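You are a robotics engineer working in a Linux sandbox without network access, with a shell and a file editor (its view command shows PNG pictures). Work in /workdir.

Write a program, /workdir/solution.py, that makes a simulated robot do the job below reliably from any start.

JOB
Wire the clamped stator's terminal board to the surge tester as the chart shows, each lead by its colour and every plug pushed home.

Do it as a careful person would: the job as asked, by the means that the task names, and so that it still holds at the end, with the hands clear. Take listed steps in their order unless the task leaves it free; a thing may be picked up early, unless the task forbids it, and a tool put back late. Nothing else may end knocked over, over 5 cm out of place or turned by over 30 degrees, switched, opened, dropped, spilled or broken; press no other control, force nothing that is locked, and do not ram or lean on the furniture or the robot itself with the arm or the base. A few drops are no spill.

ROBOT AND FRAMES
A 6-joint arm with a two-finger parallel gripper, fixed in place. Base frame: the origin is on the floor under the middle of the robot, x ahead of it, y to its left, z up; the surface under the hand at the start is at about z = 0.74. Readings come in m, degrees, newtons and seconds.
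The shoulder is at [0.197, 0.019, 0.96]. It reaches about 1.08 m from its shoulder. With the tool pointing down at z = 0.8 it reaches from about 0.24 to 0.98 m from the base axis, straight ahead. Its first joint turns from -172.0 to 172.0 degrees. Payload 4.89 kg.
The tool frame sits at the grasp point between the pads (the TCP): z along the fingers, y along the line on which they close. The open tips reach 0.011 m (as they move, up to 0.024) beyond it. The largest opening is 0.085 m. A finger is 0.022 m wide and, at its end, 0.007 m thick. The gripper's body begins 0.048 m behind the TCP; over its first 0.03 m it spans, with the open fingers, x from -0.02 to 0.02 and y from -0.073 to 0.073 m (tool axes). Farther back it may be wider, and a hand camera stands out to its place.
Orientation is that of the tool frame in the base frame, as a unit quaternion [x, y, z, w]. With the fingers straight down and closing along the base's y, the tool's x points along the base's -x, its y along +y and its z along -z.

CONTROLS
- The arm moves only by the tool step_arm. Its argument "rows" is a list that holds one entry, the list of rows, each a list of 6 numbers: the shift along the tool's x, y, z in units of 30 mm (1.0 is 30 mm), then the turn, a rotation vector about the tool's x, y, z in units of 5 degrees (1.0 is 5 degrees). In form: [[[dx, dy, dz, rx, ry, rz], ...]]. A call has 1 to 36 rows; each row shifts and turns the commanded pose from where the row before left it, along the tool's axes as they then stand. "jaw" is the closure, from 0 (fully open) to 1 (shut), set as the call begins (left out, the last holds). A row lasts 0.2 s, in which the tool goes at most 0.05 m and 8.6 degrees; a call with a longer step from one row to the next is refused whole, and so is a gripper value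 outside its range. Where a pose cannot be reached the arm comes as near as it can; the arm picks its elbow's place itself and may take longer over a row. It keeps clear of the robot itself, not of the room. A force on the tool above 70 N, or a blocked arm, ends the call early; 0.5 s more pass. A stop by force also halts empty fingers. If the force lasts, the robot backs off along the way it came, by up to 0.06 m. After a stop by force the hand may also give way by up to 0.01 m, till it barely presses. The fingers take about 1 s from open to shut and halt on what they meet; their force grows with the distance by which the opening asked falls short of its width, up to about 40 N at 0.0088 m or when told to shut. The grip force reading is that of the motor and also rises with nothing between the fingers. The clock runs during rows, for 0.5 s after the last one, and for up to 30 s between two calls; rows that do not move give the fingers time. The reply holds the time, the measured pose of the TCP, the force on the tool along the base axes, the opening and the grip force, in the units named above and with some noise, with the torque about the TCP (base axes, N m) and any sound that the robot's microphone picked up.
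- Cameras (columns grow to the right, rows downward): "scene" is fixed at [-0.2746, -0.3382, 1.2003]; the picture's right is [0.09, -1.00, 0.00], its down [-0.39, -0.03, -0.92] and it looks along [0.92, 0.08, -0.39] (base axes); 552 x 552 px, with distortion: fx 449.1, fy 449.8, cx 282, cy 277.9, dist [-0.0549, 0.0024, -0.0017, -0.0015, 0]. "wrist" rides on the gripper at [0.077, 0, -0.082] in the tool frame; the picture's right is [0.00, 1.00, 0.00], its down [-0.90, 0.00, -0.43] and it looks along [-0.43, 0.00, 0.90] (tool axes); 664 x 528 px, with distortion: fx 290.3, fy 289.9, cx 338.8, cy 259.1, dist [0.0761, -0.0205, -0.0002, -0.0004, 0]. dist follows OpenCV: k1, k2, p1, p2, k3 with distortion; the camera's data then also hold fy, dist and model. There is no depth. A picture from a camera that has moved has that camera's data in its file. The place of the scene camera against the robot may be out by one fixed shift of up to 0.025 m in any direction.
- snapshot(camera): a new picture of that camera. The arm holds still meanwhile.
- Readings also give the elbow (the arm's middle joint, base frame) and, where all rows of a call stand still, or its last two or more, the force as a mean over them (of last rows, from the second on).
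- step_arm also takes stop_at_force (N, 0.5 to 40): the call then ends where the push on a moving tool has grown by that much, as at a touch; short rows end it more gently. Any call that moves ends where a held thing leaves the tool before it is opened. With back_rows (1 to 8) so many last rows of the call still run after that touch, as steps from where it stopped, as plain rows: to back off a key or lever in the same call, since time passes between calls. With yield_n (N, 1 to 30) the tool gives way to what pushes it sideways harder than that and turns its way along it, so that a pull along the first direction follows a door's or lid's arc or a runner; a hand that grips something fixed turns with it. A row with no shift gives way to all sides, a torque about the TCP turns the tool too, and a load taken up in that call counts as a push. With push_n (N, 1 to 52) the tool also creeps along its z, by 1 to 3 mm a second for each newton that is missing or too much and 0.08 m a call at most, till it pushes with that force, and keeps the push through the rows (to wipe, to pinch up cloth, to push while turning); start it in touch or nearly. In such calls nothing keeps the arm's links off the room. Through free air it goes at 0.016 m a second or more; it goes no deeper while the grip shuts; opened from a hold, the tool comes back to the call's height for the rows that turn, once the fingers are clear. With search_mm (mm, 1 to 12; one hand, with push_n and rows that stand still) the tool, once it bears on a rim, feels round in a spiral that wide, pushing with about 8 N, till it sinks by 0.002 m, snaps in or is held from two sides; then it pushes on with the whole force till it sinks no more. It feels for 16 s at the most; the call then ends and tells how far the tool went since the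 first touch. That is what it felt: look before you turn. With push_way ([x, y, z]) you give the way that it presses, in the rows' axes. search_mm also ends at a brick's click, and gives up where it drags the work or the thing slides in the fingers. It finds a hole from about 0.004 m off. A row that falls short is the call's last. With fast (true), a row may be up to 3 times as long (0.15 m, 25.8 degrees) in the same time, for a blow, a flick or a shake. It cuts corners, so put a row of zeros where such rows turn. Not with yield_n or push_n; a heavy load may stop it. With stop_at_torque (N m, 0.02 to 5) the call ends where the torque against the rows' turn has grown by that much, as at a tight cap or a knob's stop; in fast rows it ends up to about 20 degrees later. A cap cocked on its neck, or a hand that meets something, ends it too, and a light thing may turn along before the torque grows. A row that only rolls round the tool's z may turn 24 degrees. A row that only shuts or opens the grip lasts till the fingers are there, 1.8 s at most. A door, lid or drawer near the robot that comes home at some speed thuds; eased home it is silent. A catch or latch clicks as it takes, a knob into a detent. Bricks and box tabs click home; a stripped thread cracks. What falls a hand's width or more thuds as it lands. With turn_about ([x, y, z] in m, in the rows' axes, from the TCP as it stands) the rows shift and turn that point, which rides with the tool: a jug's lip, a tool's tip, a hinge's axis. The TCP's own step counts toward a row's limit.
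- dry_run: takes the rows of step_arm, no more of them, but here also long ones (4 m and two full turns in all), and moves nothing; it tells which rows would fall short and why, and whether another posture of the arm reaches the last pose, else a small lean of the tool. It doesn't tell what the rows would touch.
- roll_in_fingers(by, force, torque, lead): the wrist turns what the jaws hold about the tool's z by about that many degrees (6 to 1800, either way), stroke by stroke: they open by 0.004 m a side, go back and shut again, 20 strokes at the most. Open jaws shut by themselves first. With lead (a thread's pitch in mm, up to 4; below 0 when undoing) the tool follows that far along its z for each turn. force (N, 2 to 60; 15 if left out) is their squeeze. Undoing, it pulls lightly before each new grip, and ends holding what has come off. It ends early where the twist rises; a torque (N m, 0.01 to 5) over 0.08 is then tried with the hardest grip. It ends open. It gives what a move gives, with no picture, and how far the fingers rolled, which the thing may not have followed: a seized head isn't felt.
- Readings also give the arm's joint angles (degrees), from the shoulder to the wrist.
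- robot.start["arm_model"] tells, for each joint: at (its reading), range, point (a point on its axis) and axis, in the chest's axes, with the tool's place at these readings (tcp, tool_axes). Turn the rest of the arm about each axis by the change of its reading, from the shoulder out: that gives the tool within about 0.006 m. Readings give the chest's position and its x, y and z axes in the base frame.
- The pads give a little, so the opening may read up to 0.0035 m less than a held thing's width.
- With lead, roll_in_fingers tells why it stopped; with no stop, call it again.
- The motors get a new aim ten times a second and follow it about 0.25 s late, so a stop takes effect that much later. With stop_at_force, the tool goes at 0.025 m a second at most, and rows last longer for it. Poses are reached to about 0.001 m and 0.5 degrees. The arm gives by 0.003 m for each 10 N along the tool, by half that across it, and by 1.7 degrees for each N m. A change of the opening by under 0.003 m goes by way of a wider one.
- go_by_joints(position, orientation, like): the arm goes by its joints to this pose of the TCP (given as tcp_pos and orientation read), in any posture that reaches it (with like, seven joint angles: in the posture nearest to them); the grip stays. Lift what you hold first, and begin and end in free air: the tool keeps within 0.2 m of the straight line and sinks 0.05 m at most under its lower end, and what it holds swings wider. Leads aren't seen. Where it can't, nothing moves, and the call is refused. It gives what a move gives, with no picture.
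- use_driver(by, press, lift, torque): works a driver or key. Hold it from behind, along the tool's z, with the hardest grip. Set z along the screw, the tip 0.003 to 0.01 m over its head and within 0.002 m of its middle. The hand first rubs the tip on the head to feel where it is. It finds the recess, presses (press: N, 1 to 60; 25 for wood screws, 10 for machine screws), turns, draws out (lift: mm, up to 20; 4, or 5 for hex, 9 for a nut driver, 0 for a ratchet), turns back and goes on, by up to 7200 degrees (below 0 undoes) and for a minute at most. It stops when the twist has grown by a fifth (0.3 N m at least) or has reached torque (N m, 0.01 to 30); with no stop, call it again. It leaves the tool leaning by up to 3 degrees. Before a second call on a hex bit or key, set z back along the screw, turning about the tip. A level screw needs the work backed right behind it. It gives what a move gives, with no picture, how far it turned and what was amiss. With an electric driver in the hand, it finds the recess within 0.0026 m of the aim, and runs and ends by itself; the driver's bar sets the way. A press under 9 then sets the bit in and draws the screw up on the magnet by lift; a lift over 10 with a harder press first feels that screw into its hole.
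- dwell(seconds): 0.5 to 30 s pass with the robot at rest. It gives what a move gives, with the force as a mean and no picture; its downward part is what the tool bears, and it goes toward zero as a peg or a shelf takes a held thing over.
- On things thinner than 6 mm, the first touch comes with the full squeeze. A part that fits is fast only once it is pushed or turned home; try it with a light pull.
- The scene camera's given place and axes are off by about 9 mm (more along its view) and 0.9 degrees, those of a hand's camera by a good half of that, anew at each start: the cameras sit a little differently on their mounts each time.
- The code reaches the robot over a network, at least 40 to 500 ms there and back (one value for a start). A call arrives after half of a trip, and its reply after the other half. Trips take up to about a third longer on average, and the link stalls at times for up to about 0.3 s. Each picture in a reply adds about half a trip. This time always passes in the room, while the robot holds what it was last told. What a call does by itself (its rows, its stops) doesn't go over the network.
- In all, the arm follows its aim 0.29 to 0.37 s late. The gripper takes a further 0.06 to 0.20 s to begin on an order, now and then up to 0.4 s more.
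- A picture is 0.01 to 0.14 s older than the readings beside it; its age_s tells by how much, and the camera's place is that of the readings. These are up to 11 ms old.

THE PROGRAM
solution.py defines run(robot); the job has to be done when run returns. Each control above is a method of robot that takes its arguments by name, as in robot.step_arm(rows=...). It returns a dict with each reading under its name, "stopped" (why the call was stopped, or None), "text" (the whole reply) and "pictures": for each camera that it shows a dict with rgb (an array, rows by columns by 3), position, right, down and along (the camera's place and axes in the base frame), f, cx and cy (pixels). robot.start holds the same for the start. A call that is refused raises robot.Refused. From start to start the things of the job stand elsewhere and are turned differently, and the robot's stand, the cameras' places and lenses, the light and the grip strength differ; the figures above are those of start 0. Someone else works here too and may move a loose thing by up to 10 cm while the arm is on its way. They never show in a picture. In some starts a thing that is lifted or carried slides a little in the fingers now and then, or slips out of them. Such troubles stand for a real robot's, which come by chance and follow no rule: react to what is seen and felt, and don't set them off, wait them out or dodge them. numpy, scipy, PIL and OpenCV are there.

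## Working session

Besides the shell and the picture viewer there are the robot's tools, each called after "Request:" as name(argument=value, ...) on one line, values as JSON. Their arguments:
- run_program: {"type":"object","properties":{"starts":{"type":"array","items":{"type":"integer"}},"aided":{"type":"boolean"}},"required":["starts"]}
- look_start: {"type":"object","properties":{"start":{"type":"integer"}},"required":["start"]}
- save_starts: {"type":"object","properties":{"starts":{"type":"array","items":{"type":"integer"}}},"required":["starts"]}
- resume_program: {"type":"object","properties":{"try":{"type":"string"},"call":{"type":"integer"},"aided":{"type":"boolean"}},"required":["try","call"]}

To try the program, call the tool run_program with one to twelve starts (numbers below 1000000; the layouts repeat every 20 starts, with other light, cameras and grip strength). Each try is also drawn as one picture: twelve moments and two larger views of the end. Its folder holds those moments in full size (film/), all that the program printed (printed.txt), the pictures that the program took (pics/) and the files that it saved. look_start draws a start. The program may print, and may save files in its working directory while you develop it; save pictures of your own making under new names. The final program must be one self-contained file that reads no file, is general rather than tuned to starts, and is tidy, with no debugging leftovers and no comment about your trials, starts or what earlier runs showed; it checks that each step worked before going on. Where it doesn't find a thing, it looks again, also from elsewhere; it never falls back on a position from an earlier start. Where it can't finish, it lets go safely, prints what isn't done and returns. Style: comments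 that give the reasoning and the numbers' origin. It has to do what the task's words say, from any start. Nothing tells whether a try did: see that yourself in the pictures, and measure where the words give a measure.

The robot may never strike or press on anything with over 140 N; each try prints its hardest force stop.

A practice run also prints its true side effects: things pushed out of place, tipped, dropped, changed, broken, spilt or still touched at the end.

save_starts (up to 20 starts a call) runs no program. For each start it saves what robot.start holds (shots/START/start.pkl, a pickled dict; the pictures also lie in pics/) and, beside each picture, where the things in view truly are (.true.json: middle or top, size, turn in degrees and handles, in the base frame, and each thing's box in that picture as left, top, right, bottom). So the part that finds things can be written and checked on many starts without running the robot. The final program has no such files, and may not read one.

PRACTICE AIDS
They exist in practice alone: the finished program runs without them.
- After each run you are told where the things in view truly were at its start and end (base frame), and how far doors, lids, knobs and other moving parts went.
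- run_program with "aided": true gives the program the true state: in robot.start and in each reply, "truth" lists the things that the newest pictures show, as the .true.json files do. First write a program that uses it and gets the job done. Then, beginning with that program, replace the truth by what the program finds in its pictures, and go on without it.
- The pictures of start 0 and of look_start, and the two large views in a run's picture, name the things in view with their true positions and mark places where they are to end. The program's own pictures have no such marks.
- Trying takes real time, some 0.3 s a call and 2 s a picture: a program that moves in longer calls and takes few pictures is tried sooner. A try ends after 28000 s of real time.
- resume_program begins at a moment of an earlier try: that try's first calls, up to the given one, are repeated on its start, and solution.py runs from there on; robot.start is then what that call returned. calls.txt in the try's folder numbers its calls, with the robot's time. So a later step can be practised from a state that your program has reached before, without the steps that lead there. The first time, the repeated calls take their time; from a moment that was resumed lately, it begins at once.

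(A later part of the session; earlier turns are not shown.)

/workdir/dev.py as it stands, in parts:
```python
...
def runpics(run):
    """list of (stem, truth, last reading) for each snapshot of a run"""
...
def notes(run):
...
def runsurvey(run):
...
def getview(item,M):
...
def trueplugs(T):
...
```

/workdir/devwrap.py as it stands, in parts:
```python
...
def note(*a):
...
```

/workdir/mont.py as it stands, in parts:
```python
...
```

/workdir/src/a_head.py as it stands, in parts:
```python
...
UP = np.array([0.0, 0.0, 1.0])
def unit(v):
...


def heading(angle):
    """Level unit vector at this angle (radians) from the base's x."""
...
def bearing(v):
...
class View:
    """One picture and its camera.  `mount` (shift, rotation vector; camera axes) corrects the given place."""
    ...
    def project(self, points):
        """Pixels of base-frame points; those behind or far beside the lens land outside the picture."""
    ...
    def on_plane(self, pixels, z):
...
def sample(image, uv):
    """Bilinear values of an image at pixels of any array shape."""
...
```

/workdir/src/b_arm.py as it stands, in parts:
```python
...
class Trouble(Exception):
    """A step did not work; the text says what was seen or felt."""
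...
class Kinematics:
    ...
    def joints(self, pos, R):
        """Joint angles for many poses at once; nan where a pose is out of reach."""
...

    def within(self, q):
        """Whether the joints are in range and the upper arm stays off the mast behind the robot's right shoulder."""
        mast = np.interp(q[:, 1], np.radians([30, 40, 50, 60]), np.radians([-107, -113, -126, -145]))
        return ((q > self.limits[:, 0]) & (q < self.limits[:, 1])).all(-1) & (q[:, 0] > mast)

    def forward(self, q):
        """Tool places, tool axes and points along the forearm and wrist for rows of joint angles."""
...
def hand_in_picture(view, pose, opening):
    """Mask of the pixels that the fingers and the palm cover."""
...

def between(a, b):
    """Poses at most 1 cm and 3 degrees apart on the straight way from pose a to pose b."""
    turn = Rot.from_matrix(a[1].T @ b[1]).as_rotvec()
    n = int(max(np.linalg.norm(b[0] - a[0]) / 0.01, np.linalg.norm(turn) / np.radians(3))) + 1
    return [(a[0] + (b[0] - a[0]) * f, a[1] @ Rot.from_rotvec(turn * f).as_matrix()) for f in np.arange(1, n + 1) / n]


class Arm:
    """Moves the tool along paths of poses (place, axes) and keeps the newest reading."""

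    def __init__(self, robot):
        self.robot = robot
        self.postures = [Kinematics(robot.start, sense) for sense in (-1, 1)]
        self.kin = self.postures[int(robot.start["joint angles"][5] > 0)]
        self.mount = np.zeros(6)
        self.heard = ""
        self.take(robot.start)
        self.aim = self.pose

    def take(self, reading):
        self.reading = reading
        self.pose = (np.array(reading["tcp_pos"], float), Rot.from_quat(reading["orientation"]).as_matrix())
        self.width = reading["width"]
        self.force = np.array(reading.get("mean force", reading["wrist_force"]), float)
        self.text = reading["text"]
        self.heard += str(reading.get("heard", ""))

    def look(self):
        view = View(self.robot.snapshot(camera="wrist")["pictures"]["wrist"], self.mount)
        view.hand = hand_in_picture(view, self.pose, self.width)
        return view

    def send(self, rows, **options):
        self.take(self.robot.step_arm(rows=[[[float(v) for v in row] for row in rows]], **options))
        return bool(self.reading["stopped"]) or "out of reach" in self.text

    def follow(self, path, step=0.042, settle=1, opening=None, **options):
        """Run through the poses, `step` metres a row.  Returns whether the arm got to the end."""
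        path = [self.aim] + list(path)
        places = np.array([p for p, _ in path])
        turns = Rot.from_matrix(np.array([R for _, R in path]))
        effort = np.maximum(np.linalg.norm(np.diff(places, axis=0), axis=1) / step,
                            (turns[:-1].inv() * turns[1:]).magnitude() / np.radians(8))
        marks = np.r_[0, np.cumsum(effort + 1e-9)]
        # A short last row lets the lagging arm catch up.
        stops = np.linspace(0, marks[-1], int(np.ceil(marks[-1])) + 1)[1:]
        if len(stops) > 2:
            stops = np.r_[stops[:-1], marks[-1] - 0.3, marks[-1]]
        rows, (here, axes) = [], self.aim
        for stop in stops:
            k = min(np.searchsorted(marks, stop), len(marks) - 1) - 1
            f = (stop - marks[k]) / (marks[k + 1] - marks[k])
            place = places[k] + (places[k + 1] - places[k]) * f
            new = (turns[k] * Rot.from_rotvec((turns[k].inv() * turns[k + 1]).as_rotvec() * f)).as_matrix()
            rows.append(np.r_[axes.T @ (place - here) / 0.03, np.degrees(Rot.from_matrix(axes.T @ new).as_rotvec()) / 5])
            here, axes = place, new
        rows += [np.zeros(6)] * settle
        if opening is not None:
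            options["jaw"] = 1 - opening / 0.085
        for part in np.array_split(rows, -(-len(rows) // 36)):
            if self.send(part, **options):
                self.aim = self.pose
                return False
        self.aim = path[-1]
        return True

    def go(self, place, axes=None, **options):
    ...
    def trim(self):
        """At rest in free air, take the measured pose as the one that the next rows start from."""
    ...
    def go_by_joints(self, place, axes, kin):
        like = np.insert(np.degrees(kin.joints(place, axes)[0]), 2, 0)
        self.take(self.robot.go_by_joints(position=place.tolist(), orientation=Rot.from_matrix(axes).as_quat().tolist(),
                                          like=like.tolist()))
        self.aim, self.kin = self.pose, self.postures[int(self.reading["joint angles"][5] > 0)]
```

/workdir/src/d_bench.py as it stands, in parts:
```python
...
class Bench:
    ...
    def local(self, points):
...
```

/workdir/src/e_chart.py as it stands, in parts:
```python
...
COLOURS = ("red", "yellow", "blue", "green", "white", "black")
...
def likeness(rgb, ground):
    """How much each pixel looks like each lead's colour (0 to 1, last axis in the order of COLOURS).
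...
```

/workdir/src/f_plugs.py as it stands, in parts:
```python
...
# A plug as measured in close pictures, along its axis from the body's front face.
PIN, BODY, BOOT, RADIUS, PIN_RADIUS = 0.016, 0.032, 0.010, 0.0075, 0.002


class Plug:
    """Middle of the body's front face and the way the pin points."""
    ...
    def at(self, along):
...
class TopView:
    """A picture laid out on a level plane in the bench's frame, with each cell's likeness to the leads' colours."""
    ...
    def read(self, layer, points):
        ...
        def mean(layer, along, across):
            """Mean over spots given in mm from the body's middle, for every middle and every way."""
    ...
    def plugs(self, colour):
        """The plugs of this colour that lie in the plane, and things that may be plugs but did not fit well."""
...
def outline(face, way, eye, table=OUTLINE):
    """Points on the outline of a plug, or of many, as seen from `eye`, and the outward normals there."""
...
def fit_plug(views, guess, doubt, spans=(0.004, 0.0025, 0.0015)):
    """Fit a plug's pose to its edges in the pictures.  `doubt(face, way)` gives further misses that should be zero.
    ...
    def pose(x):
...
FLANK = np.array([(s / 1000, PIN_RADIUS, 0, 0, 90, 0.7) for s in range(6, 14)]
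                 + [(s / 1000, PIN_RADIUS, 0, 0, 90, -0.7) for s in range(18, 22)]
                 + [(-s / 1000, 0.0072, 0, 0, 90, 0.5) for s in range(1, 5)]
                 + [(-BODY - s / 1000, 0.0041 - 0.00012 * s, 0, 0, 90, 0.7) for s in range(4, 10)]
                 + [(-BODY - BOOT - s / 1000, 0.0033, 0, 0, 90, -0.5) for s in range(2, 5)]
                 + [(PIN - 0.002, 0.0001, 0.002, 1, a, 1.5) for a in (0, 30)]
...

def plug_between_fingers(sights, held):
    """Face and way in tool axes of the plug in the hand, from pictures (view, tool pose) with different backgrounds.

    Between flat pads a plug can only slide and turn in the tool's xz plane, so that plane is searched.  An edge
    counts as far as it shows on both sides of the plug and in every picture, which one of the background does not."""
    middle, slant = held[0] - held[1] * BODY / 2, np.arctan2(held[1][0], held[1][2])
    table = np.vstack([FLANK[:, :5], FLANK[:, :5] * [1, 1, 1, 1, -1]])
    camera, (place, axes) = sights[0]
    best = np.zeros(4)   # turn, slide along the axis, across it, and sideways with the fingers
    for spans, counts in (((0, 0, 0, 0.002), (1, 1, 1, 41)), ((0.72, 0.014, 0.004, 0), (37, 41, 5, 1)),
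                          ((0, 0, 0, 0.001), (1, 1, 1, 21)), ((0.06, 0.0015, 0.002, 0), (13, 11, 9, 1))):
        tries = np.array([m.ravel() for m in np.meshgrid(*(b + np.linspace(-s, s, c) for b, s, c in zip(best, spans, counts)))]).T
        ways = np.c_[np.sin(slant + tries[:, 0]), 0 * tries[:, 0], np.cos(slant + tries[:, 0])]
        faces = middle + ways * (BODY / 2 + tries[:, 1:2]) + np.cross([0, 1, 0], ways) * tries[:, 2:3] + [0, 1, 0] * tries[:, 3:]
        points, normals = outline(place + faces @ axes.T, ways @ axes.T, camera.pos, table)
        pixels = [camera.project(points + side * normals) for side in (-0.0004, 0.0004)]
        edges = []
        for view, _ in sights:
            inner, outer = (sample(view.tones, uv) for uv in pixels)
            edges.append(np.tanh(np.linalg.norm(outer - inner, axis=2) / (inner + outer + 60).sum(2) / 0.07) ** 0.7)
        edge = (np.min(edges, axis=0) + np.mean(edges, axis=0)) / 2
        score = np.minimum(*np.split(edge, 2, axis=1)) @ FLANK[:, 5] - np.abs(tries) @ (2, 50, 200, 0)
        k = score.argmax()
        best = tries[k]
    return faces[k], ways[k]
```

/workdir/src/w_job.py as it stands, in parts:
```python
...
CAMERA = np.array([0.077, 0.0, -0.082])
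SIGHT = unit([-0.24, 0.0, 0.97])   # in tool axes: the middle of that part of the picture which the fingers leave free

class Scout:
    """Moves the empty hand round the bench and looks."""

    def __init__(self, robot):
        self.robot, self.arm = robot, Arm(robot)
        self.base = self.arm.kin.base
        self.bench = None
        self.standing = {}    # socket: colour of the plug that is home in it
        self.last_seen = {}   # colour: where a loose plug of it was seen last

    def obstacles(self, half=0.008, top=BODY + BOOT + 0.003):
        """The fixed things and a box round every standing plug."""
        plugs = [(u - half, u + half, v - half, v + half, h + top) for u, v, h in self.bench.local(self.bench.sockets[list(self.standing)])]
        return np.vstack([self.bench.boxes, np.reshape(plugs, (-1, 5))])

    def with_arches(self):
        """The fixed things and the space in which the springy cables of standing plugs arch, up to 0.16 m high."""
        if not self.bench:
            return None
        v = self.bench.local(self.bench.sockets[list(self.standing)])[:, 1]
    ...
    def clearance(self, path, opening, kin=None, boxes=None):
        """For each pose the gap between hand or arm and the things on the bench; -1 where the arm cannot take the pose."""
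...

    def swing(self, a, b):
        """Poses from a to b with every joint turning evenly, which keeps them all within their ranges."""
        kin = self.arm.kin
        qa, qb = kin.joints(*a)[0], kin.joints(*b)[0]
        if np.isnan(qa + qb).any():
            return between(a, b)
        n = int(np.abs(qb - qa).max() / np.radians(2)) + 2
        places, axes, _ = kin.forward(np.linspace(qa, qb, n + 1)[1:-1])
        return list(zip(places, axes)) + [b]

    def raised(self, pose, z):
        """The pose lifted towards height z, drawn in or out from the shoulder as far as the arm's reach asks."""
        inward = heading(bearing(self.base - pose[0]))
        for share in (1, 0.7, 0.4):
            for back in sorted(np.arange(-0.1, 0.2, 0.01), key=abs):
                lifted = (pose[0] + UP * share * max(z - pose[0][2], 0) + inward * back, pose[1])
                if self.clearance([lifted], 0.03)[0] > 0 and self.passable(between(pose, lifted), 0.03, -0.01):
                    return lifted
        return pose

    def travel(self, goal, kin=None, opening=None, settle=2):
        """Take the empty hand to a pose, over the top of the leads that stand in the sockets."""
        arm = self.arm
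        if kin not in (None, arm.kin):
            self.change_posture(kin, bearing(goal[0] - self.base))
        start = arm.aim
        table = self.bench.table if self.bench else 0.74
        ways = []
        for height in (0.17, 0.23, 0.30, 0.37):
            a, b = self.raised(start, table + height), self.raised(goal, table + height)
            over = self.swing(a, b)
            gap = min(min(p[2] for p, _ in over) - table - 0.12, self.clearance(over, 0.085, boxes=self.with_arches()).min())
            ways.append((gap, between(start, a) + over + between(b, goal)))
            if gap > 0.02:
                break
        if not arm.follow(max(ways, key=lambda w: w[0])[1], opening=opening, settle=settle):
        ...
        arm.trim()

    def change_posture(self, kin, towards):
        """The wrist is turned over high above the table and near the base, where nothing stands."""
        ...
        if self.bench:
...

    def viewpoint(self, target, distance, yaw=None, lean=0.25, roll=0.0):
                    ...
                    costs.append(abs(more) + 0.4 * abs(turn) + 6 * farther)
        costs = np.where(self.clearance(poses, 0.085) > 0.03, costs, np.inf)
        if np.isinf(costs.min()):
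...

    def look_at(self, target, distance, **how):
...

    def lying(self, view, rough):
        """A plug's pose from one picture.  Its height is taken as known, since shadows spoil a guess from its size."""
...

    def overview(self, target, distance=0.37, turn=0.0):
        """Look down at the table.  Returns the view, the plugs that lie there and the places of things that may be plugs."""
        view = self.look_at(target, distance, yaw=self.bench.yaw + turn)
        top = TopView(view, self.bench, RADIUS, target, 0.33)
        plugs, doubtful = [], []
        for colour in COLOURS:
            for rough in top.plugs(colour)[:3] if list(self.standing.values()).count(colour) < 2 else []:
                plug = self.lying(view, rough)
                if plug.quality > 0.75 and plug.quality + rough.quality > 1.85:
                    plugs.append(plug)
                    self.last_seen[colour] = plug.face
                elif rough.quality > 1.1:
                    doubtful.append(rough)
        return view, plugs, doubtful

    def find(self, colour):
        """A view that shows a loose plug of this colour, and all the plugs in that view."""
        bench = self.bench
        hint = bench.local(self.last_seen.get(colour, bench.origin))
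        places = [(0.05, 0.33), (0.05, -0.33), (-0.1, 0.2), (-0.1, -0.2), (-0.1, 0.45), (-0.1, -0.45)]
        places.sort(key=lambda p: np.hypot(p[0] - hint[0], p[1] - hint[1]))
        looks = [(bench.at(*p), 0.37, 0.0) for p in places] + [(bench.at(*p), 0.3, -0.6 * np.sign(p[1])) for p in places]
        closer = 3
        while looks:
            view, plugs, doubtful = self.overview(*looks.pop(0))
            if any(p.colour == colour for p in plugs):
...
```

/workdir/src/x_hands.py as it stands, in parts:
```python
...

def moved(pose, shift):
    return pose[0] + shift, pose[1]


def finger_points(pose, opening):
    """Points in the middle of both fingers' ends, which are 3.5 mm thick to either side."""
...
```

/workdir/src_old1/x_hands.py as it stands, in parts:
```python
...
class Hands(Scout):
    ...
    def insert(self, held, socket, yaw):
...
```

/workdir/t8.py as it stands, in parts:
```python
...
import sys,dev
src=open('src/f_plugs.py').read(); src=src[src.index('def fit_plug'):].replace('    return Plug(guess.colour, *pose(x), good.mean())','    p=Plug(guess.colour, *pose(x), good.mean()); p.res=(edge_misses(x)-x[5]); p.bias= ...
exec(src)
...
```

```bash
cd /workdir && python3 - <<'EOF'
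import re
p='src/f_plugs.py'; s=open(p).read()
s=s.replace('''PIN, BODY, BOOT, RADIUS, PIN_RADIUS = 0.016, 0.032, 0.010, 0.0075, 0.002
''','''PIN, BODY, BOOT, RADIUS, PIN_RADIUS = 0.016, 0.032, 0.010, 0.0075, 0.002
HOLD = 0.023   # how far behind the face the pads hold a plug, so that the finger tips stay 8 mm off the panel
''')
s=s.replace('''    middle, slant = held[0] - held[1] * BODY / 2, np.arctan2(held[1][0], held[1][2])''','''    pivot, slant = held[0] - held[1] * HOLD, np.arctan2(held[1][0], held[1][2])''')
s=s.replace('''faces = middle + ways * (BODY / 2 + tries[:, 1:2])''','''faces = pivot + ways * (HOLD + tries[:, 1:2])''')
s=s.replace('''        score = np.minimum(*np.split(edge, 2, axis=1)) @ FLANK[:, 5] - np.abs(tries) @ (2, 50, 200, 0)''','''        # A shift across the plug runs nearly along the line of sight, so it needs the most evidence.
        score = np.minimum(*np.split(edge, 2, axis=1)) @ FLANK[:, 5] - np.abs(tries) @ (2, 50, ACROSS, 0)''')
open(p,'w').write(s)
EOF
cat > t20.py <<'EOF'
from dev import *
import dev,pickle,sys
# in-hand estimator on all holds of the 012 runs: true tip error against truth centre
H=[]
for run in ('012_start0','012_start1','012_start12','012_start2','012_start4','012_start17'):
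    run='runs/'+run; M,b=runsurvey(run); P=runpics(run); col=None
    for l in notes(run).split('\n'):
        w=l.split()
        if len(w)>5 and w[3]=='==': col=w[4]
        if len(w)>5 and w[3]=='held':
            k=int(w[1][1:]); g=re.findall(r'\[([^\[\]]*)\]',l); f=lambda s:np.array(s.split(),float)
            held=f(g[1]),unit(f(g[2])); S=[(lambda v:(v,v.tool))(getview(P[i],M)) for i in (k-2,k-1)]
            pl,R=S[1][1]; T=[((p-pl)@R,t) for c,p,y,t in trueplugs(P[k-1][1]) if c==col and np.linalg.norm(p-pl)<0.05]
            H.append((run[-7:],k,col,held,S,T[0] if T else None,R))
for ac in (200,700,2000):
    dev.ACROSS=ac; E=[]
    for run,k,col,held,S,T,R in H:
        face,way=plug_between_fingers(S,held); ab=np.cross([0,1,0],way)
        turn=np.degrees(np.arctan2(way[0],way[2])-np.arctan2(held[1][0],held[1][2])); sh=(face-way*HOLD-held[0]+held[1]*HOLD)*1000
        tilt=np.degrees(np.arccos(-(R@way)[2]))
        if T:
            e=(face-way*0.0125-T[0])*1000; E.append((e@way,e@ab,e[1],tilt-T[1]))
        if abs(turn)>3.5 or abs(sh@ab)>1.1 or abs(sh@way)>2.2: print('  ',run,k,col,'turn %.1f along %.1f across %.1f'%(turn,sh@way,sh@ab),np.round(E[-1],1) if T else '',T[1] if T else '')
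    E=np.array(E); print(ac,len(E),E.mean(0).round(2),E.std(0).round(2))
EOF
python3 t20.py
```

```text
   _start0 73 white turn -26.9 along 0.8 across -1.0 [ 1.3 -1.5 -0.5  1.2] 26
   _start0 81 white turn -4.0 along 0.0 across -0.0 [-0.2  0.3 -0.6  3.2] 1
   _start1 55 white turn 0.0 along 2.1 across -2.0 [ 1.6 -2.3 -0.1 -0.9] 1
   _start1 85 black turn -5.2 along -0.4 across 0.0 [ 1.  -0.2 -0.2  3.3] 2
   start12 36 green turn -0.0 along 0.0 across -2.0  
   start12 58 white turn 0.0 along -0.7 across -2.0 [ 0.8 -2.2  0.3  0.2] 0
   start12 69 black turn 0.0 along -0.3 across -1.5 [ 0.4 -1.3  0.7 -0.7] 1
   _start2 61 white turn -4.0 along 1.1 across -0.5 [ 0.6 -0.5  0.3  3. ] 1
   _start4 17 blue turn 0.0 along 0.7 across -4.0 [ 1.6 -3.8 -0.1 -1.6] 2
   _start4 33 blue turn -27.5 along -14.5 across 0.0 [ 2.9 -2.2  0.  -4.7] 32
   _start4 230 white turn -0.6 along 0.0 across -2.0 [ 0.7 -2.4  1.3 -0.2] 1
   start17 32 yellow turn 4.0 along -1.0 across -0.0 [ 0.5  0.4 -0.4  3.1] 1
   start17 106 white turn -2.9 along 1.9 across -2.0 [ 2.2 -2.5 -0.5  1.9] 1
   start17 110 white turn 14.3 along -3.9 across 0.0 [ 0.5 -2.3 -1.4  2. ] 13
   start17 114 white turn 0.0 along -0.0 across -2.0 [ 0.3 -1.6 -0.4  0.3] 0
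200 64 [ 0.23 -0.34 -0.07  0.34] [0.77 1.02 0.56 1.31]
   _start0 73 white turn -27.5 along -0.1 across 0.0 [ 0.4 -0.6 -0.5  1.8] 26
   _start0 81 white turn -4.0 along 0.0 across -0.0 [-0.2  0.3 -0.6  3.2] 1
   _start1 85 black turn -5.2 along -0.4 across 0.0 [ 1.  -0.2 -0.2  3.3] 2
   _start4 17 blue turn -4.0 along -0.4 across 0.0 [ 0.5 -0.4 -0.4  1.8] 2
   _start4 33 blue turn -29.8 along -14.6 across -0.0 [ 2.9 -2.   0.  -2.4] 32
   _start4 239 black turn -4.0 along 0.4 across 0.0 [0.4 0.1 0.5 2.4] 2
   start17 32 yellow turn 4.0 along -1.0 across -0.0 [ 0.5  0.4 -0.4  3.1] 1
   start17 110 white turn 14.3 along -3.9 across 0.0 [ 0.5 -2.3 -1.4  2. ] 13
   start17 114 white turn -4.0 along 0.0 across 0.0 [ 0.3 -0.3 -0.4  3.7] 0
700 64 [ 0.14 -0.08 -0.08  0.61] [0.67 0.69 0.57 1.25]
   _start0 73 white turn -27.5 along -0.1 across 0.0 [ 0.4 -0.6 -0.5  1.8] 26
   _start0 81 white turn -4.0 along 0.0 across -0.0 [-0.2  0.3 -0.6  3.2] 1
   _start1 85 black turn -5.2 along -0.4 across 0.0 [ 1.  -0.2 -0.2  3.3] 2
   _start4 17 blue turn -4.0 along -0.4 across 0.0 [ 0.5 -0.4 -0.4  1.8] 2
   _start4 33 blue turn -29.8 along -14.6 across -0.0 [ 2.9 -2.   0.  -2.4] 32
   _start4 239 black turn -4.0 along 0.4 across 0.0 [0.4 0.1 0.5 2.4] 2
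   start17 32 yellow turn 4.0 along -1.0 across -0.0 [ 0.5  0.4 -0.4  3.1] 1
   start17 110 white turn 14.3 along -3.9 across 0.0 [ 0.5 -2.3 -1.4  2. ] 13
   start17 114 white turn -4.0 along 0.0 across 0.0 [ 0.3 -0.3 -0.4  3.7] 0
2000 64 [ 0.13 -0.07 -0.08  0.61] [0.67 0.68 0.57 1.25]
```

```bash
cd /workdir && python3 - <<'EOF'
p='src/f_plugs.py'; s=open(p).read()
a=s.index('def plug_between_fingers')
s=s[:a]+'''def plug_between_fingers(sights, held):
    """Face and way in tool axes of the plug in the hand, from pictures (view, tool pose) with different backgrounds.

    Between flat pads a plug can only turn about where they hold it and slide along, so that is searched.  An edge
    counts as far as it shows on both sides of the plug and in every picture, which one of the background does not."""
    pivot, slant = held[0] - held[1] * HOLD, np.arctan2(held[1][0], held[1][2])
    table = np.vstack([FLANK[:, :5], FLANK[:, :5] * [1, 1, 1, 1, -1]])
    camera, (place, axes) = sights[0]
    best = np.zeros(3)   # turn, slide, and shift sideways with the fingers
    for spans, counts in (((0, 0, 0.002), (1, 1, 41)), ((0.72, 0.014, 0), (37, 41, 1)), ((0.06, 0.0015, 0.001), (13, 11, 21))):
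        tries = np.array([m.ravel() for m in np.meshgrid(*(b + np.linspace(-s, s, c) for b, s, c in zip(best, spans, counts)))]).T
        ways = np.c_[np.sin(slant + tries[:, 0]), 0 * tries[:, 0], np.cos(slant + tries[:, 0])]
        faces = pivot + ways * (HOLD + tries[:, 1:2]) + [0, 1, 0] * tries[:, 2:]
        points, normals = outline(place + faces @ axes.T, ways @ axes.T, camera.pos, table)
        pixels = [camera.project(points + side * normals) for side in (-0.0004, 0.0004)]
        edges = []
        for view, _ in sights:
            inner, outer = (sample(view.tones, uv) for uv in pixels)
            edges.append(np.tanh(np.linalg.norm(outer - inner, axis=2) / (inner + outer + 60).sum(2) / 0.07) ** 0.7)
        edge = (np.min(edges, axis=0) + np.mean(edges, axis=0)) / 2
        score = np.minimum(*np.split(edge, 2, axis=1)) @ FLANK[:, 5] - np.abs(tries) @ (2, 50, 0)
        k = score.argmax()
        best = tries[k]
    return faces[k], ways[k]
'''
open(p,'w').write(s)
EOF
sed -i 's/for ac in (200,700,2000)/for ac in (0,)/' t20.py; python3 t20.py
cat > t21.py <<'EOF'
from dev import *
import dev,pickle,sys
# standing plugs: evidence per socket in the looks taken after each lead
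W=['green','black','white','red','yellow','blue','red','yellow','blue','black','white','green']
for run in ('012_start0','012_start1','012_start12','012_start2','012_start4','012_start17'):
    run='runs/'+run; M,b=runsurvey(run); P=runpics(run)
    for k,it in enumerate(P):
        v=getview(it,M); l=b.local(v.pos)
        t=b.local(v.on_plane(v.project(v.tool[0]+v.tool[1]@(CAMERA+SIGHT*0.3)),b.table+0.04))[0]
        if np.hypot(t[0]+0.04,t[1])>0.01: continue
        T=trueplugs(it[1]); out=[]
        top=v.rgb.astype(np.float32); 
        for s in range(12):
            st=any(np.linalg.norm(p-b.sockets[s]-UP*0.0125)<0.005 for c,p,y,t in T)
            g=Plug(W[s],b.sockets[s],-UP); f=fit_plug([v],g,lambda face,way:np.r_[(face-g.face)/0.001,(way+UP)[:2]/0.02],(0.0015,))
            pts=b.sockets[s]+np.linspace(0.016,0.038,12)[:,None,None]*UP+np.linspace(-0.003,0.003,3)[:,None]*b.left
            ground=np.median(sample(v.rgb,v.project(np.array([b.at(-0.1,x) for x in np.linspace(-.25,.25,50)]))).mean(1))
            lk=likeness(sample(v.rgb,v.project(pts)),ground)[...,COLOURS.index(W[s])].mean()
            out.append('%s%s %.2f %.2f'%('*' if st else ' ',W[s][:3],f.quality,lk))
        print(run[-4:],k+1,'|'.join(out))
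EOF
python3 t21.py
```

```text
   _start0 73 white turn -27.5 along -0.1 across 0.0 [ 0.4 -0.6 -0.6  1.8] 26
   _start0 81 white turn -4.0 along 0.0 across -0.0 [-0.2  0.3 -0.6  3.2] 1
   _start1 85 black turn -5.2 along -0.4 across 0.0 [ 1.  -0.2 -0.2  3.3] 2
   _start4 17 blue turn -4.0 along -0.4 across 0.0 [ 0.5 -0.4 -0.4  1.8] 2
   _start4 33 blue turn -29.8 along -14.6 across -0.0 [ 2.9 -2.   0.  -2.4] 32
   _start4 239 black turn -4.0 along 0.4 across 0.0 [0.4 0.1 0.5 2.4] 2
   start17 32 yellow turn 4.0 along -1.0 across -0.0 [ 0.5  0.4 -0.6  3.1] 1
   start17 110 white turn 14.3 along -3.9 across 0.0 [ 0.5 -2.3 -1.4  2. ] 13
   start17 114 white turn -4.0 along 0.0 across 0.0 [ 0.3 -0.3 -0.4  3.7] 0
0 64 [ 0.12 -0.06 -0.08  0.58] [0.7  0.7  0.58 1.24]
art0 18  gre 0.21 0.00| bla 0.24 0.00| whi 0.30 0.70| red 0.30 0.00| yel 0.33 0.20|*blu 0.67 1.00| red 0.36 0.23| yel 0.24 0.17|*blu 0.58 1.00| bla 0.36 0.53| whi 0.27 0.98| gre 0.30 0.21
art0 31  gre 0.24 0.00| bla 0.24 0.00| whi 0.30 0.69| red 0.36 0.00|*yel 0.70 1.00|*blu 0.45 0.95| red 0.33 0.22|*yel 0.70 0.99|*blu 0.70 1.00| bla 0.48 0.49| whi 0.48 0.92| gre 0.24 0.18
art0 40  gre 0.24 0.00| bla 0.24 0.00| whi 0.36 0.73|*red 0.67 1.00|*yel 0.70 0.99|*blu 0.52 0.95|*red 0.64 0.99|*yel 0.70 0.99|*blu 0.70 1.00| bla 0.42 0.52| whi 0.58 0.95| gre 0.27 0.19
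art0 49  gre 0.76 1.00| bla 0.33 0.00| whi 0.30 0.69|*red 0.67 1.00|*yel 0.67 0.99|*blu 0.61 0.74|*red 0.67 1.00|*yel 0.67 1.00|*blu 0.58 1.00| bla 0.48 0.52| whi 0.55 0.87| gre 0.61 1.00
art0 65  gre 0.76 1.00|*bla 0.52 0.98| whi 0.30 0.69|*red 0.67 1.00|*yel 0.52 0.99|*blu 0.58 1.00|*red 0.58 1.00|*yel 0.67 1.00|*blu 0.64 1.00|*bla 0.58 0.33| whi 0.55 0.52| gre 0.64 1.00
art0 82  gre 0.76 1.00|*bla 0.48 1.00|*whi 0.79 0.34|*red 0.67 1.00|*yel 0.58 1.00|*blu 0.61 0.99|*red 0.58 1.00|*yel 0.64 1.00|*blu 0.67 1.00|*bla 0.45 0.33|*whi 0.58 0.32| gre 0.61 1.00
art1 16  gre 0.27 0.00| bla 0.33 0.00| whi 0.36 0.68| red 0.30 0.00|*yel 0.79 0.96| blu 0.55 0.00| red 0.30 0.23|*yel 0.67 1.00| blu 0.39 0.07| bla 0.33 0.54| whi 0.45 0.98| gre 0.27 0.23
art1 25  gre 0.30 0.00| bla 0.42 0.00| whi 0.30 0.59| red 0.30 0.00|*yel 0.79 0.96|*blu 0.67 0.97| red 0.33 0.22|*yel 0.70 1.00|*blu 0.64 1.00| bla 0.27 0.55| whi 0.30 0.32| gre 0.30 0.23
art1 36  gre 0.82 0.99| bla 0.36 0.00| whi 0.33 0.78| red 0.39 0.00|*yel 0.58 1.00|*blu 0.73 0.99| red 0.30 0.19|*yel 0.70 1.00|*blu 0.61 1.00| bla 0.42 0.21| whi 0.36 0.13| gre 0.64 1.00
art1 45  gre 0.79 0.99| bla 0.36 0.00| whi 0.36 0.75|*red 0.64 1.00|*yel 0.67 0.99|*blu 0.64 0.97|*red 0.64 1.00|*yel 0.67 1.00|*blu 0.55 1.00| bla 0.39 0.50| whi 0.33 0.08| gre 0.67 1.00
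art1 56  gre 0.85 1.00| bla 0.36 0.00|*whi 0.67 0.41|*red 0.58 0.99|*yel 0.70 0.98|*blu 0.76 0.99|*red 0.76 1.00|*yel 0.73 1.00|*blu 0.61 1.00| bla 0.52 0.49|*whi 0.39 0.56| gre 0.61 1.00
art1 107  gre 0.79 0.99|*bla 0.76 0.97|*whi 0.64 0.35|*red 0.64 1.00|*yel 0.64 0.99|*blu 0.82 0.56|*red 0.61 1.00|*yel 0.61 1.00|*blu 0.76 1.00|*bla 0.58 1.00|*whi 0.55 0.34| gre 0.55 1.00
rt12 19  gre 0.24 0.00| bla 0.30 0.00| whi 0.33 0.66| red 0.36 0.00| yel 0.27 0.21|*blu 0.76 1.00| red 0.33 0.04| yel 0.39 0.14|*blu 0.73 0.99| bla 0.70 0.02| whi 0.42 1.00| gre 0.30 0.20
rt12 28  gre 0.27 0.00| bla 0.30 0.00| whi 0.33 0.66| red 0.33 0.00|*yel 0.70 0.98|*blu 0.70 0.21| red 0.30 0.21|*yel 0.64 0.98|*blu 0.55 0.98| bla 0.39 0.45| whi 0.39 0.99| gre 0.24 0.20
rt12 37  gre 0.82 1.00| bla 0.36 0.00| whi 0.33 0.65| red 0.36 0.00|*yel 0.76 0.99|*blu 0.64 0.30| red 0.27 0.22|*yel 0.73 0.99|*blu 0.64 0.97| bla 0.42 0.48| whi 0.33 0.13| gre 0.61 1.00
rt12 50  gre 0.73 0.98| bla 0.39 0.00| whi 0.30 0.64|*red 0.73 1.00|*yel 0.76 0.99|*blu 0.61 0.00|*red 0.58 1.00|*yel 0.61 0.97|*blu 0.55 0.98| bla 0.45 0.35| whi 0.36 0.00| gre 0.61 1.00
rt12 61  gre 0.76 0.98| bla 0.27 0.00|*whi 0.70 0.26|*red 0.73 1.00|*yel 0.76 1.00|*blu 0.48 0.21|*red 0.61 1.00|*yel 0.61 0.47|*blu 0.61 0.97| bla 0.52 0.49|*whi 0.48 0.40| gre 0.48 0.99
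rt12 70  gre 0.76 1.00|*bla 0.58 0.96|*whi 0.73 0.24|*red 0.73 1.00|*yel 0.64 1.00|*blu 0.64 0.92|*red 0.55 1.00|*yel 0.64 0.47|*blu 0.52 0.97|*bla 0.42 1.00|*whi 0.64 0.35| gre 0.55 0.99
art2 24  gre 0.30 0.00| bla 0.33 0.00| whi 0.33 0.56| red 0.33 0.00| yel 0.30 0.20| blu 0.39 0.00| red 0.33 0.25|*yel 0.64 1.00| blu 0.30 0.08| bla 0.36 0.53| whi 0.39 0.99| gre 0.33 0.25
art2 35  gre 0.30 0.00| bla 0.33 0.00| whi 0.36 0.59| red 0.30 0.00| yel 0.30 0.21|*blu 0.61 0.98| red 0.33 0.25|*yel 0.67 1.00|*blu 0.64 0.54| bla 0.42 0.54| whi 0.33 0.64| gre 0.39 0.26
art2 44  gre 0.24 0.00| bla 0.27 0.00| whi 0.33 0.55|*red 0.70 1.00| yel 0.33 0.21|*blu 0.64 0.97|*red 0.52 1.00|*yel 0.73 1.00|*blu 0.55 0.74| bla 0.48 0.56| whi 0.33 0.60| gre 0.36 0.26
art2 53  gre 0.73 1.00| bla 0.33 0.00| whi 0.36 0.55|*red 0.70 1.00| yel 0.39 0.21|*blu 0.67 0.13|*red 0.52 1.00|*yel 0.70 1.00|*blu 0.61 1.00| bla 0.42 0.31| whi 0.39 0.28| gre 0.58 0.97
art2 62  gre 0.79 1.00| bla 0.21 0.00|*whi 0.73 0.49|*red 0.64 1.00| yel 0.33 0.20|*blu 0.73 0.05|*red 0.61 1.00|*yel 0.67 0.99|*blu 0.70 0.98| bla 0.45 0.44|*whi 0.67 0.28| gre 0.52 0.65
art2 71  gre 0.61 1.00|*bla 0.64 0.97|*whi 0.73 0.33|*red 0.67 1.00| yel 0.36 0.21|*blu 0.55 0.70|*red 0.70 1.00|*yel 0.61 0.98|*blu 0.70 0.99|*bla 0.48 1.00|*whi 0.64 0.23| gre 0.64 0.74
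art4 38  gre 0.30 0.00| bla 0.24 0.00| whi 0.33 0.72| red 0.33 0.00| yel 0.36 0.14|*blu 0.58 0.99| red 0.24 0.22| yel 0.21 0.14|*blu 0.70 1.00| bla 0.36 0.49| whi 0.30 1.00| gre 0.27 0.19
art4 51  gre 0.27 0.00| bla 0.27 0.00| whi 0.33 0.69| red 0.27 0.00|*yel 0.73 0.99|*blu 0.58 1.00| red 0.36 0.22|*yel 0.64 0.99|*blu 0.64 1.00| bla 0.36 0.53| whi 0.33 1.00| gre 0.27 0.19
art4 60  gre 0.73 1.00| bla 0.33 0.00| whi 0.21 0.73| red 0.30 0.00|*yel 0.67 0.98|*blu 0.73 0.99| red 0.30 0.21|*yel 0.70 1.00|*blu 0.64 1.00| bla 0.33 0.20| whi 0.42 0.31| gre 0.42 1.00
art4 222  gre 0.73 0.99| bla 0.33 0.00| whi 0.27 0.68|*red 0.58 1.00|*yel 0.70 0.98|*blu 0.61 0.99| red 0.27 0.23|*yel 0.70 1.00|*blu 0.64 1.00| bla 0.52 0.16| whi 0.45 0.17| gre 0.55 1.00
art4 231  gre 0.79 0.99| bla 0.33 0.00|*whi 0.64 0.86|*red 0.61 1.00|*yel 0.73 0.99|*blu 0.61 0.99| red 0.27 0.23|*yel 0.70 1.00|*blu 0.70 1.00| bla 0.33 0.13|*whi 0.76 0.68| gre 0.58 0.99
art4 240  gre 0.76 1.00|*bla 0.73 1.00|*whi 0.73 0.48|*red 0.61 1.00|*yel 0.82 1.00|*blu 0.58 0.99| red 0.27 0.21|*yel 0.70 0.58|*blu 0.64 1.00|*bla 0.42 1.00|*whi 0.58 0.37| gre 0.58 0.99
rt17 20  gre 0.24 0.00| bla 0.33 0.00| whi 0.33 0.68| red 0.33 0.00| yel 0.45 0.22| blu 0.42 0.00| red 0.33 0.25| yel 0.36 0.18| blu 0.30 0.10| bla 0.33 0.43| whi 0.42 1.00| gre 0.61 1.00
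rt17 33  gre 0.27 0.00| bla 0.45 0.00| whi 0.33 0.68| red 0.36 0.00|*yel 0.61 1.00| blu 0.45 0.00| red 0.36 0.23|*yel 0.67 1.00| blu 0.30 0.08| bla 0.33 0.27| whi 0.36 1.00| gre 0.58 1.00
rt17 44  gre 0.27 0.00| bla 0.30 0.00| whi 0.30 0.63| red 0.33 0.00|*yel 0.67 0.99|*blu 0.58 1.00| red 0.39 0.26|*yel 0.61 0.99|*blu 0.67 1.00| bla 0.39 0.52| whi 0.42 0.96| gre 0.58 1.00
rt17 53  gre 0.24 0.00| bla 0.30 0.00| whi 0.33 0.56|*red 0.73 0.99|*yel 0.67 0.99|*blu 0.67 1.00|*red 0.64 1.00|*yel 0.64 1.00|*blu 0.67 1.00| bla 0.36 0.49| whi 0.52 0.62| gre 0.52 1.00
rt17 98  gre 0.33 0.00| bla 0.24 0.00| whi 0.33 0.70|*red 0.82 0.98|*yel 0.70 0.99|*blu 0.61 0.97|*red 0.58 1.00|*yel 0.70 1.00|*blu 0.64 1.00| bla 0.36 0.31| whi 0.48 0.30| gre 0.61 1.00
rt17 115  gre 0.27 0.00| bla 0.30 0.00|*whi 0.67 0.24|*red 0.73 0.98|*yel 0.79 0.56|*blu 0.64 0.82|*red 0.64 1.00|*yel 0.67 1.00|*blu 0.67 1.00| bla 0.39 0.52|*whi 0.55 0.30| gre 0.48 0.98
```

```bash
cd /workdir && python3 - <<'EOF'
p='src/b_arm.py'; s=open(p).read()
s=s.replace('''    def within(self, q):
        """Whether the joints are in range and the upper arm stays off the mast behind the robot's right shoulder."""
        mast = np.interp(q[:, 1], np.radians([30, 40, 50, 60]), np.radians([-107, -113, -126, -145]))
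        return ((q > self.limits[:, 0]) & (q < self.limits[:, 1])).all(-1) & (q[:, 0] > mast)
''','''    @staticmethod
    def mast(q):
        """The first joint's least angle at which the upper arm stays off the mast behind the shoulder, by dry runs."""
        return np.interp(q[:, 1], np.radians([30, 40, 50, 60]), np.radians([-107, -113, -126, -145]))

    def within(self, q):
        return ((q > self.limits[:, 0]) & (q < self.limits[:, 1])).all(-1) & (q[:, 0] > self.mast(q))
''')
s=s.replace('''        self.heard = ""
        self.take(robot.start)''','''        self.sounds = ""
        self.take(robot.start)''')
s=s.replace('''        self.force = np.array(reading.get("mean force", reading["wrist_force"]), float)
        self.text = reading["text"]
        self.heard += str(reading.get("heard", ""))

    def look(self):
        view = View(self.robot.snapshot(camera="wrist")["pictures"]["wrist"], self.mount)
        view.hand = hand_in_picture(view, self.pose, self.width)
        return view

    def send(self, rows, **options):
        self.take(self.robot.step_arm(rows=[[[float(v) for v in row] for row in rows]], **options))
        return bool(self.reading["stopped"]) or "out of reach" in self.text
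''','''        self.force = np.array(reading.get("mean force", reading["wrist_force"]), float)

    def call(self, control, **arguments):
        try:
            reply = control(**arguments)
        except self.robot.Refused as refusal:
            raise Trouble(f"a move was refused: {refusal}")
        self.sounds += str(reply.get("heard", ""))
        return reply

    def heard(self, sound):
        """How often this sound has been heard so far.  A plug goes home with a "snap" and comes out with a "pop"."""
        return self.sounds.count(sound)

    def look(self):
        view = View(self.call(self.robot.snapshot, camera="wrist")["pictures"]["wrist"], self.mount)
        view.hand = hand_in_picture(view, self.pose, self.width)
        return view

    def send(self, rows, **options):
        """Returns whether the rows ran to their end."""
        self.take(self.call(self.robot.step_arm, rows=[[[float(v) for v in row] for row in rows]], **options))
        return not self.reading["stopped"] and "out of reach" not in self.reading["text"]
''')
s=s.replace("            if self.send(part, **options):","            if not self.send(part, **options):")
s=s.replace('''        self.take(self.robot.go_by_joints(position=place.tolist(), orientation=Rot.from_matrix(axes).as_quat().tolist(),
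                                          like=like.tolist()))''','''        self.take(self.call(self.robot.go_by_joints, position=place.tolist(), orientation=Rot.from_matrix(axes).as_quat().tolist(),
                            like=like.tolist()))''')
s=s.replace('''def between(a, b):''','''def moved(pose, shift):
    return pose[0] + shift, pose[1]


def between(a, b):''')
s=s.replace('''class Arm:
''','''def through(*poses):
    return [pose for a, b in zip(poses, poses[1:]) for pose in between(a, b)]


class Arm:
''')
open(p,'w').write(s)

p='src/w_job.py'; s=open(p).read()
s=s.replace('''

class Scout:
''','''LOOPS = np.array([(-0.22, 0.10, -0.18, 0.18, 0.15)])   # the box round the panels in which wired leads hang


class Sight:
    """What one look down at the table shows: plugs, things that may be plugs, and the cables."""

    def __init__(self, view, bench, middle, colours):
        top = TopView(view, bench, RADIUS, middle, 0.33)
        found = [top.plugs(colour) for colour in colours]
        self.plugs, self.doubtful = ([plug for pair in found for plug in pair[k]] for k in (0, 1))
        self.eye, self.cables = view.pos, TopView(view, bench, 0.002, middle, 0.33)

    def others(self, plug):
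        return [p for p in self.plugs + self.doubtful if p is not plug]


class Scout:
''')
s=s.replace('''        self.last_seen = {}   # colour: where a loose plug of it was seen last

''','''        self.last_seen = {}   # colour: where a loose plug of it was seen last
        self.side = 1         # of the panels, left or right, on which the hand worked last
        self.phantoms = []    # places at which a closer look showed no plug

    def sockets_with(self, colour):
        return [socket for socket, c in self.standing.items() if c == colour]

    def open_colours(self):
        return [colour for colour in COLOURS if len(self.sockets_with(colour)) < 2]

''')
a=s.index('    def swing(self'); b=s.index('    def raised(')
s=s[:a]+'''    def among_loops(self, path):
        return (self.clearance(path, 0.06, boxes=LOOPS) < 0) & bool(self.standing)

    def move(self, path, wary=False, settle=1, **options):
        """Follow a path.  Among the wired leads, stop at a pull of 5 N, since 9 N on a cable would draw its plug."""
        inside = np.flatnonzero(self.among_loops(path) | wary)
        first, last = (inside[0], inside[-1] + 1) if len(inside) else (0, 0)
        parts = [(part, guard) for part, guard in ((path[:first], {}), (path[first:last], {"stop_at_force": 5}), (path[last:], {})) if part]
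        return all(self.arm.follow(part, settle=settle * (part is parts[-1][0]), **options, **guard) for part, guard in parts)

    def swing(self, a, b):
        """Poses from a to b with every joint turning evenly, which keeps them all within their ranges."""
        kin = self.arm.kin
        qa, qb = kin.joints(*a)[0], kin.joints(*b)[0]
        if np.isnan(qa + qb).any():
            return between(a, b)
        q = np.linspace(qa, qb, int(np.abs(qb - qa).max() / np.radians(2)) + 3)[1:-1]
        q[:, 0] = np.maximum(q[:, 0], kin.mast(q) + 0.02)
        return list(zip(*kin.forward(q)[:2])) + [b]

'''+s[b:]
a=s.index('    def travel(self'); b=s.index('    def change_posture(')
s=s[:a]+'''    def rise(self):
        """Lift the hand out from among the wired leads."""
        arm = self.arm
        for pull, turn in ((4, 180), (4, 90), (4, -90), (5, 0), (6, 180), (8, 90), (12, -90), (20, 0)):
            if not self.among_loops([arm.aim])[0] or arm.follow(between(arm.aim, self.raised(arm.aim, self.bench.table + 0.22)), stop_at_force=pull):
                return
            note("hooked", arm.force, self.bench.local(arm.pose[0]))
            # Give the cable slack and step out from under it, first away from the side on which the camera stands out.
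            low = moved(arm.aim, -0.025 * UP)
            path = through(arm.aim, low, moved(low, 0.07 * heading(bearing(arm.aim[1][:, 0]) + np.radians(turn))))
            free = np.argmax(np.r_[self.clearance(path, arm.width) < 0.002, True])
            if free:
                arm.follow(path[:free], stop_at_force=3)
        raise Trouble("the hand is caught in a cable")

    def travel(self, goal, kin=None, opening=None, settle=2):
        """Take the empty hand to a pose, over the top of the leads that stand in the sockets."""
        arm = self.arm
        self.rise()
        if kin not in (None, arm.kin):
            self.change_posture(kin, bearing(goal[0] - self.base))
        table = self.bench.table if self.bench else 0.74
        ways = []
        for height in (0.17, 0.23, 0.30, 0.37):
            a, b = self.raised(arm.aim, table + height), self.raised(goal, table + height)
            over = self.swing(a, b)
            gap = min(min(p[2] for p, _ in over) - table - 0.12, self.clearance(over, 0.085, boxes=self.with_arches()).min())
            ways.append((gap - 0.01 * self.among_loops(over).any(), between(arm.aim, a) + over + between(b, goal)))
            if gap > 0.02 and not self.among_loops(over).any():
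                break
        arrived = self.move(max(ways, key=lambda way: min(way[0], 0.03))[1], opening=opening, settle=settle)
        if not arrived and not arm.reading["stopped"]:
            # The arm would not take some pose on that way; high over the bench it can find a way of its own.
            arm.go(*self.raised(arm.aim, table + 0.4))
            arm.go_by_joints(*self.raised(goal, table + 0.4), arm.kin)
            arrived = self.move(between(arm.aim, goal), opening=opening, settle=settle)
        if not arrived:
            raise Trouble(f"the arm was stopped on its way: {arm.reading['stopped'] or 'out of reach'}")
        arm.trim()

'''+s[b:]
s=s.replace('''        costs = np.where(self.clearance(poses, 0.085) > 0.03, costs, np.inf)''','''        costs = np.where((self.clearance(poses, 0.085) > 0.03) & ~self.among_loops(poses), costs, np.inf)''')
a=s.index('    def lying(self')
s=s[:a]+'''    def overview(self, target, distance=0.37, turn=0.0):
        """Look down at the table."""
        sight = Sight(self.look_at(target, distance, yaw=self.bench.yaw + turn), self.bench, target, self.open_colours())
        sight.plugs = [p for p in sight.plugs if p.quality > 0.9 or all(p.gap(place) > 0.01 for place in self.phantoms)]
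        self.last_seen.update({plug.colour: plug.face for plug in sorted(sight.plugs, key=lambda p: p.quality)})
        return sight

    def find(self, colours):
        """A sight that shows a loose plug of one of these colours, or None."""
        bench = self.bench
        hints = bench.local([self.last_seen.get(colour, bench.origin) for colour in colours])[:, :2]
        # The leads lie beside the panels, but may have been drawn to the front.  One side is finished before the other.
        places = [(u, v * side) for u, v in ((0.05, 0.33), (-0.1, 0.15), (-0.1, 0.45)) for side in (1, -1)]
        places.sort(key=lambda p: np.linalg.norm(hints - p, axis=1).min() + 0.1 * (p[0] < 0) + 0.15 * (p[1] * self.side < 0))
        looks = [(bench.at(*p), 0.37, 0.0) for p in places] + [(bench.at(*p), 0.3, -0.6 * np.sign(p[1])) for p in places[:3]]
        closer = 3
        while looks:
            sight = self.overview(*looks.pop(0))
            if any(p.colour in colours for p in sight.plugs):
                return sight
            for rough in [p for p in sight.doubtful if p.colour in colours][:min(closer, 1)]:
                closer -= 1
                looks.insert(0, (rough.middle, 0.25, 0.0))
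        return None
'''
open(p,'w').write(s)
EOF
```

```text
(no output)
```

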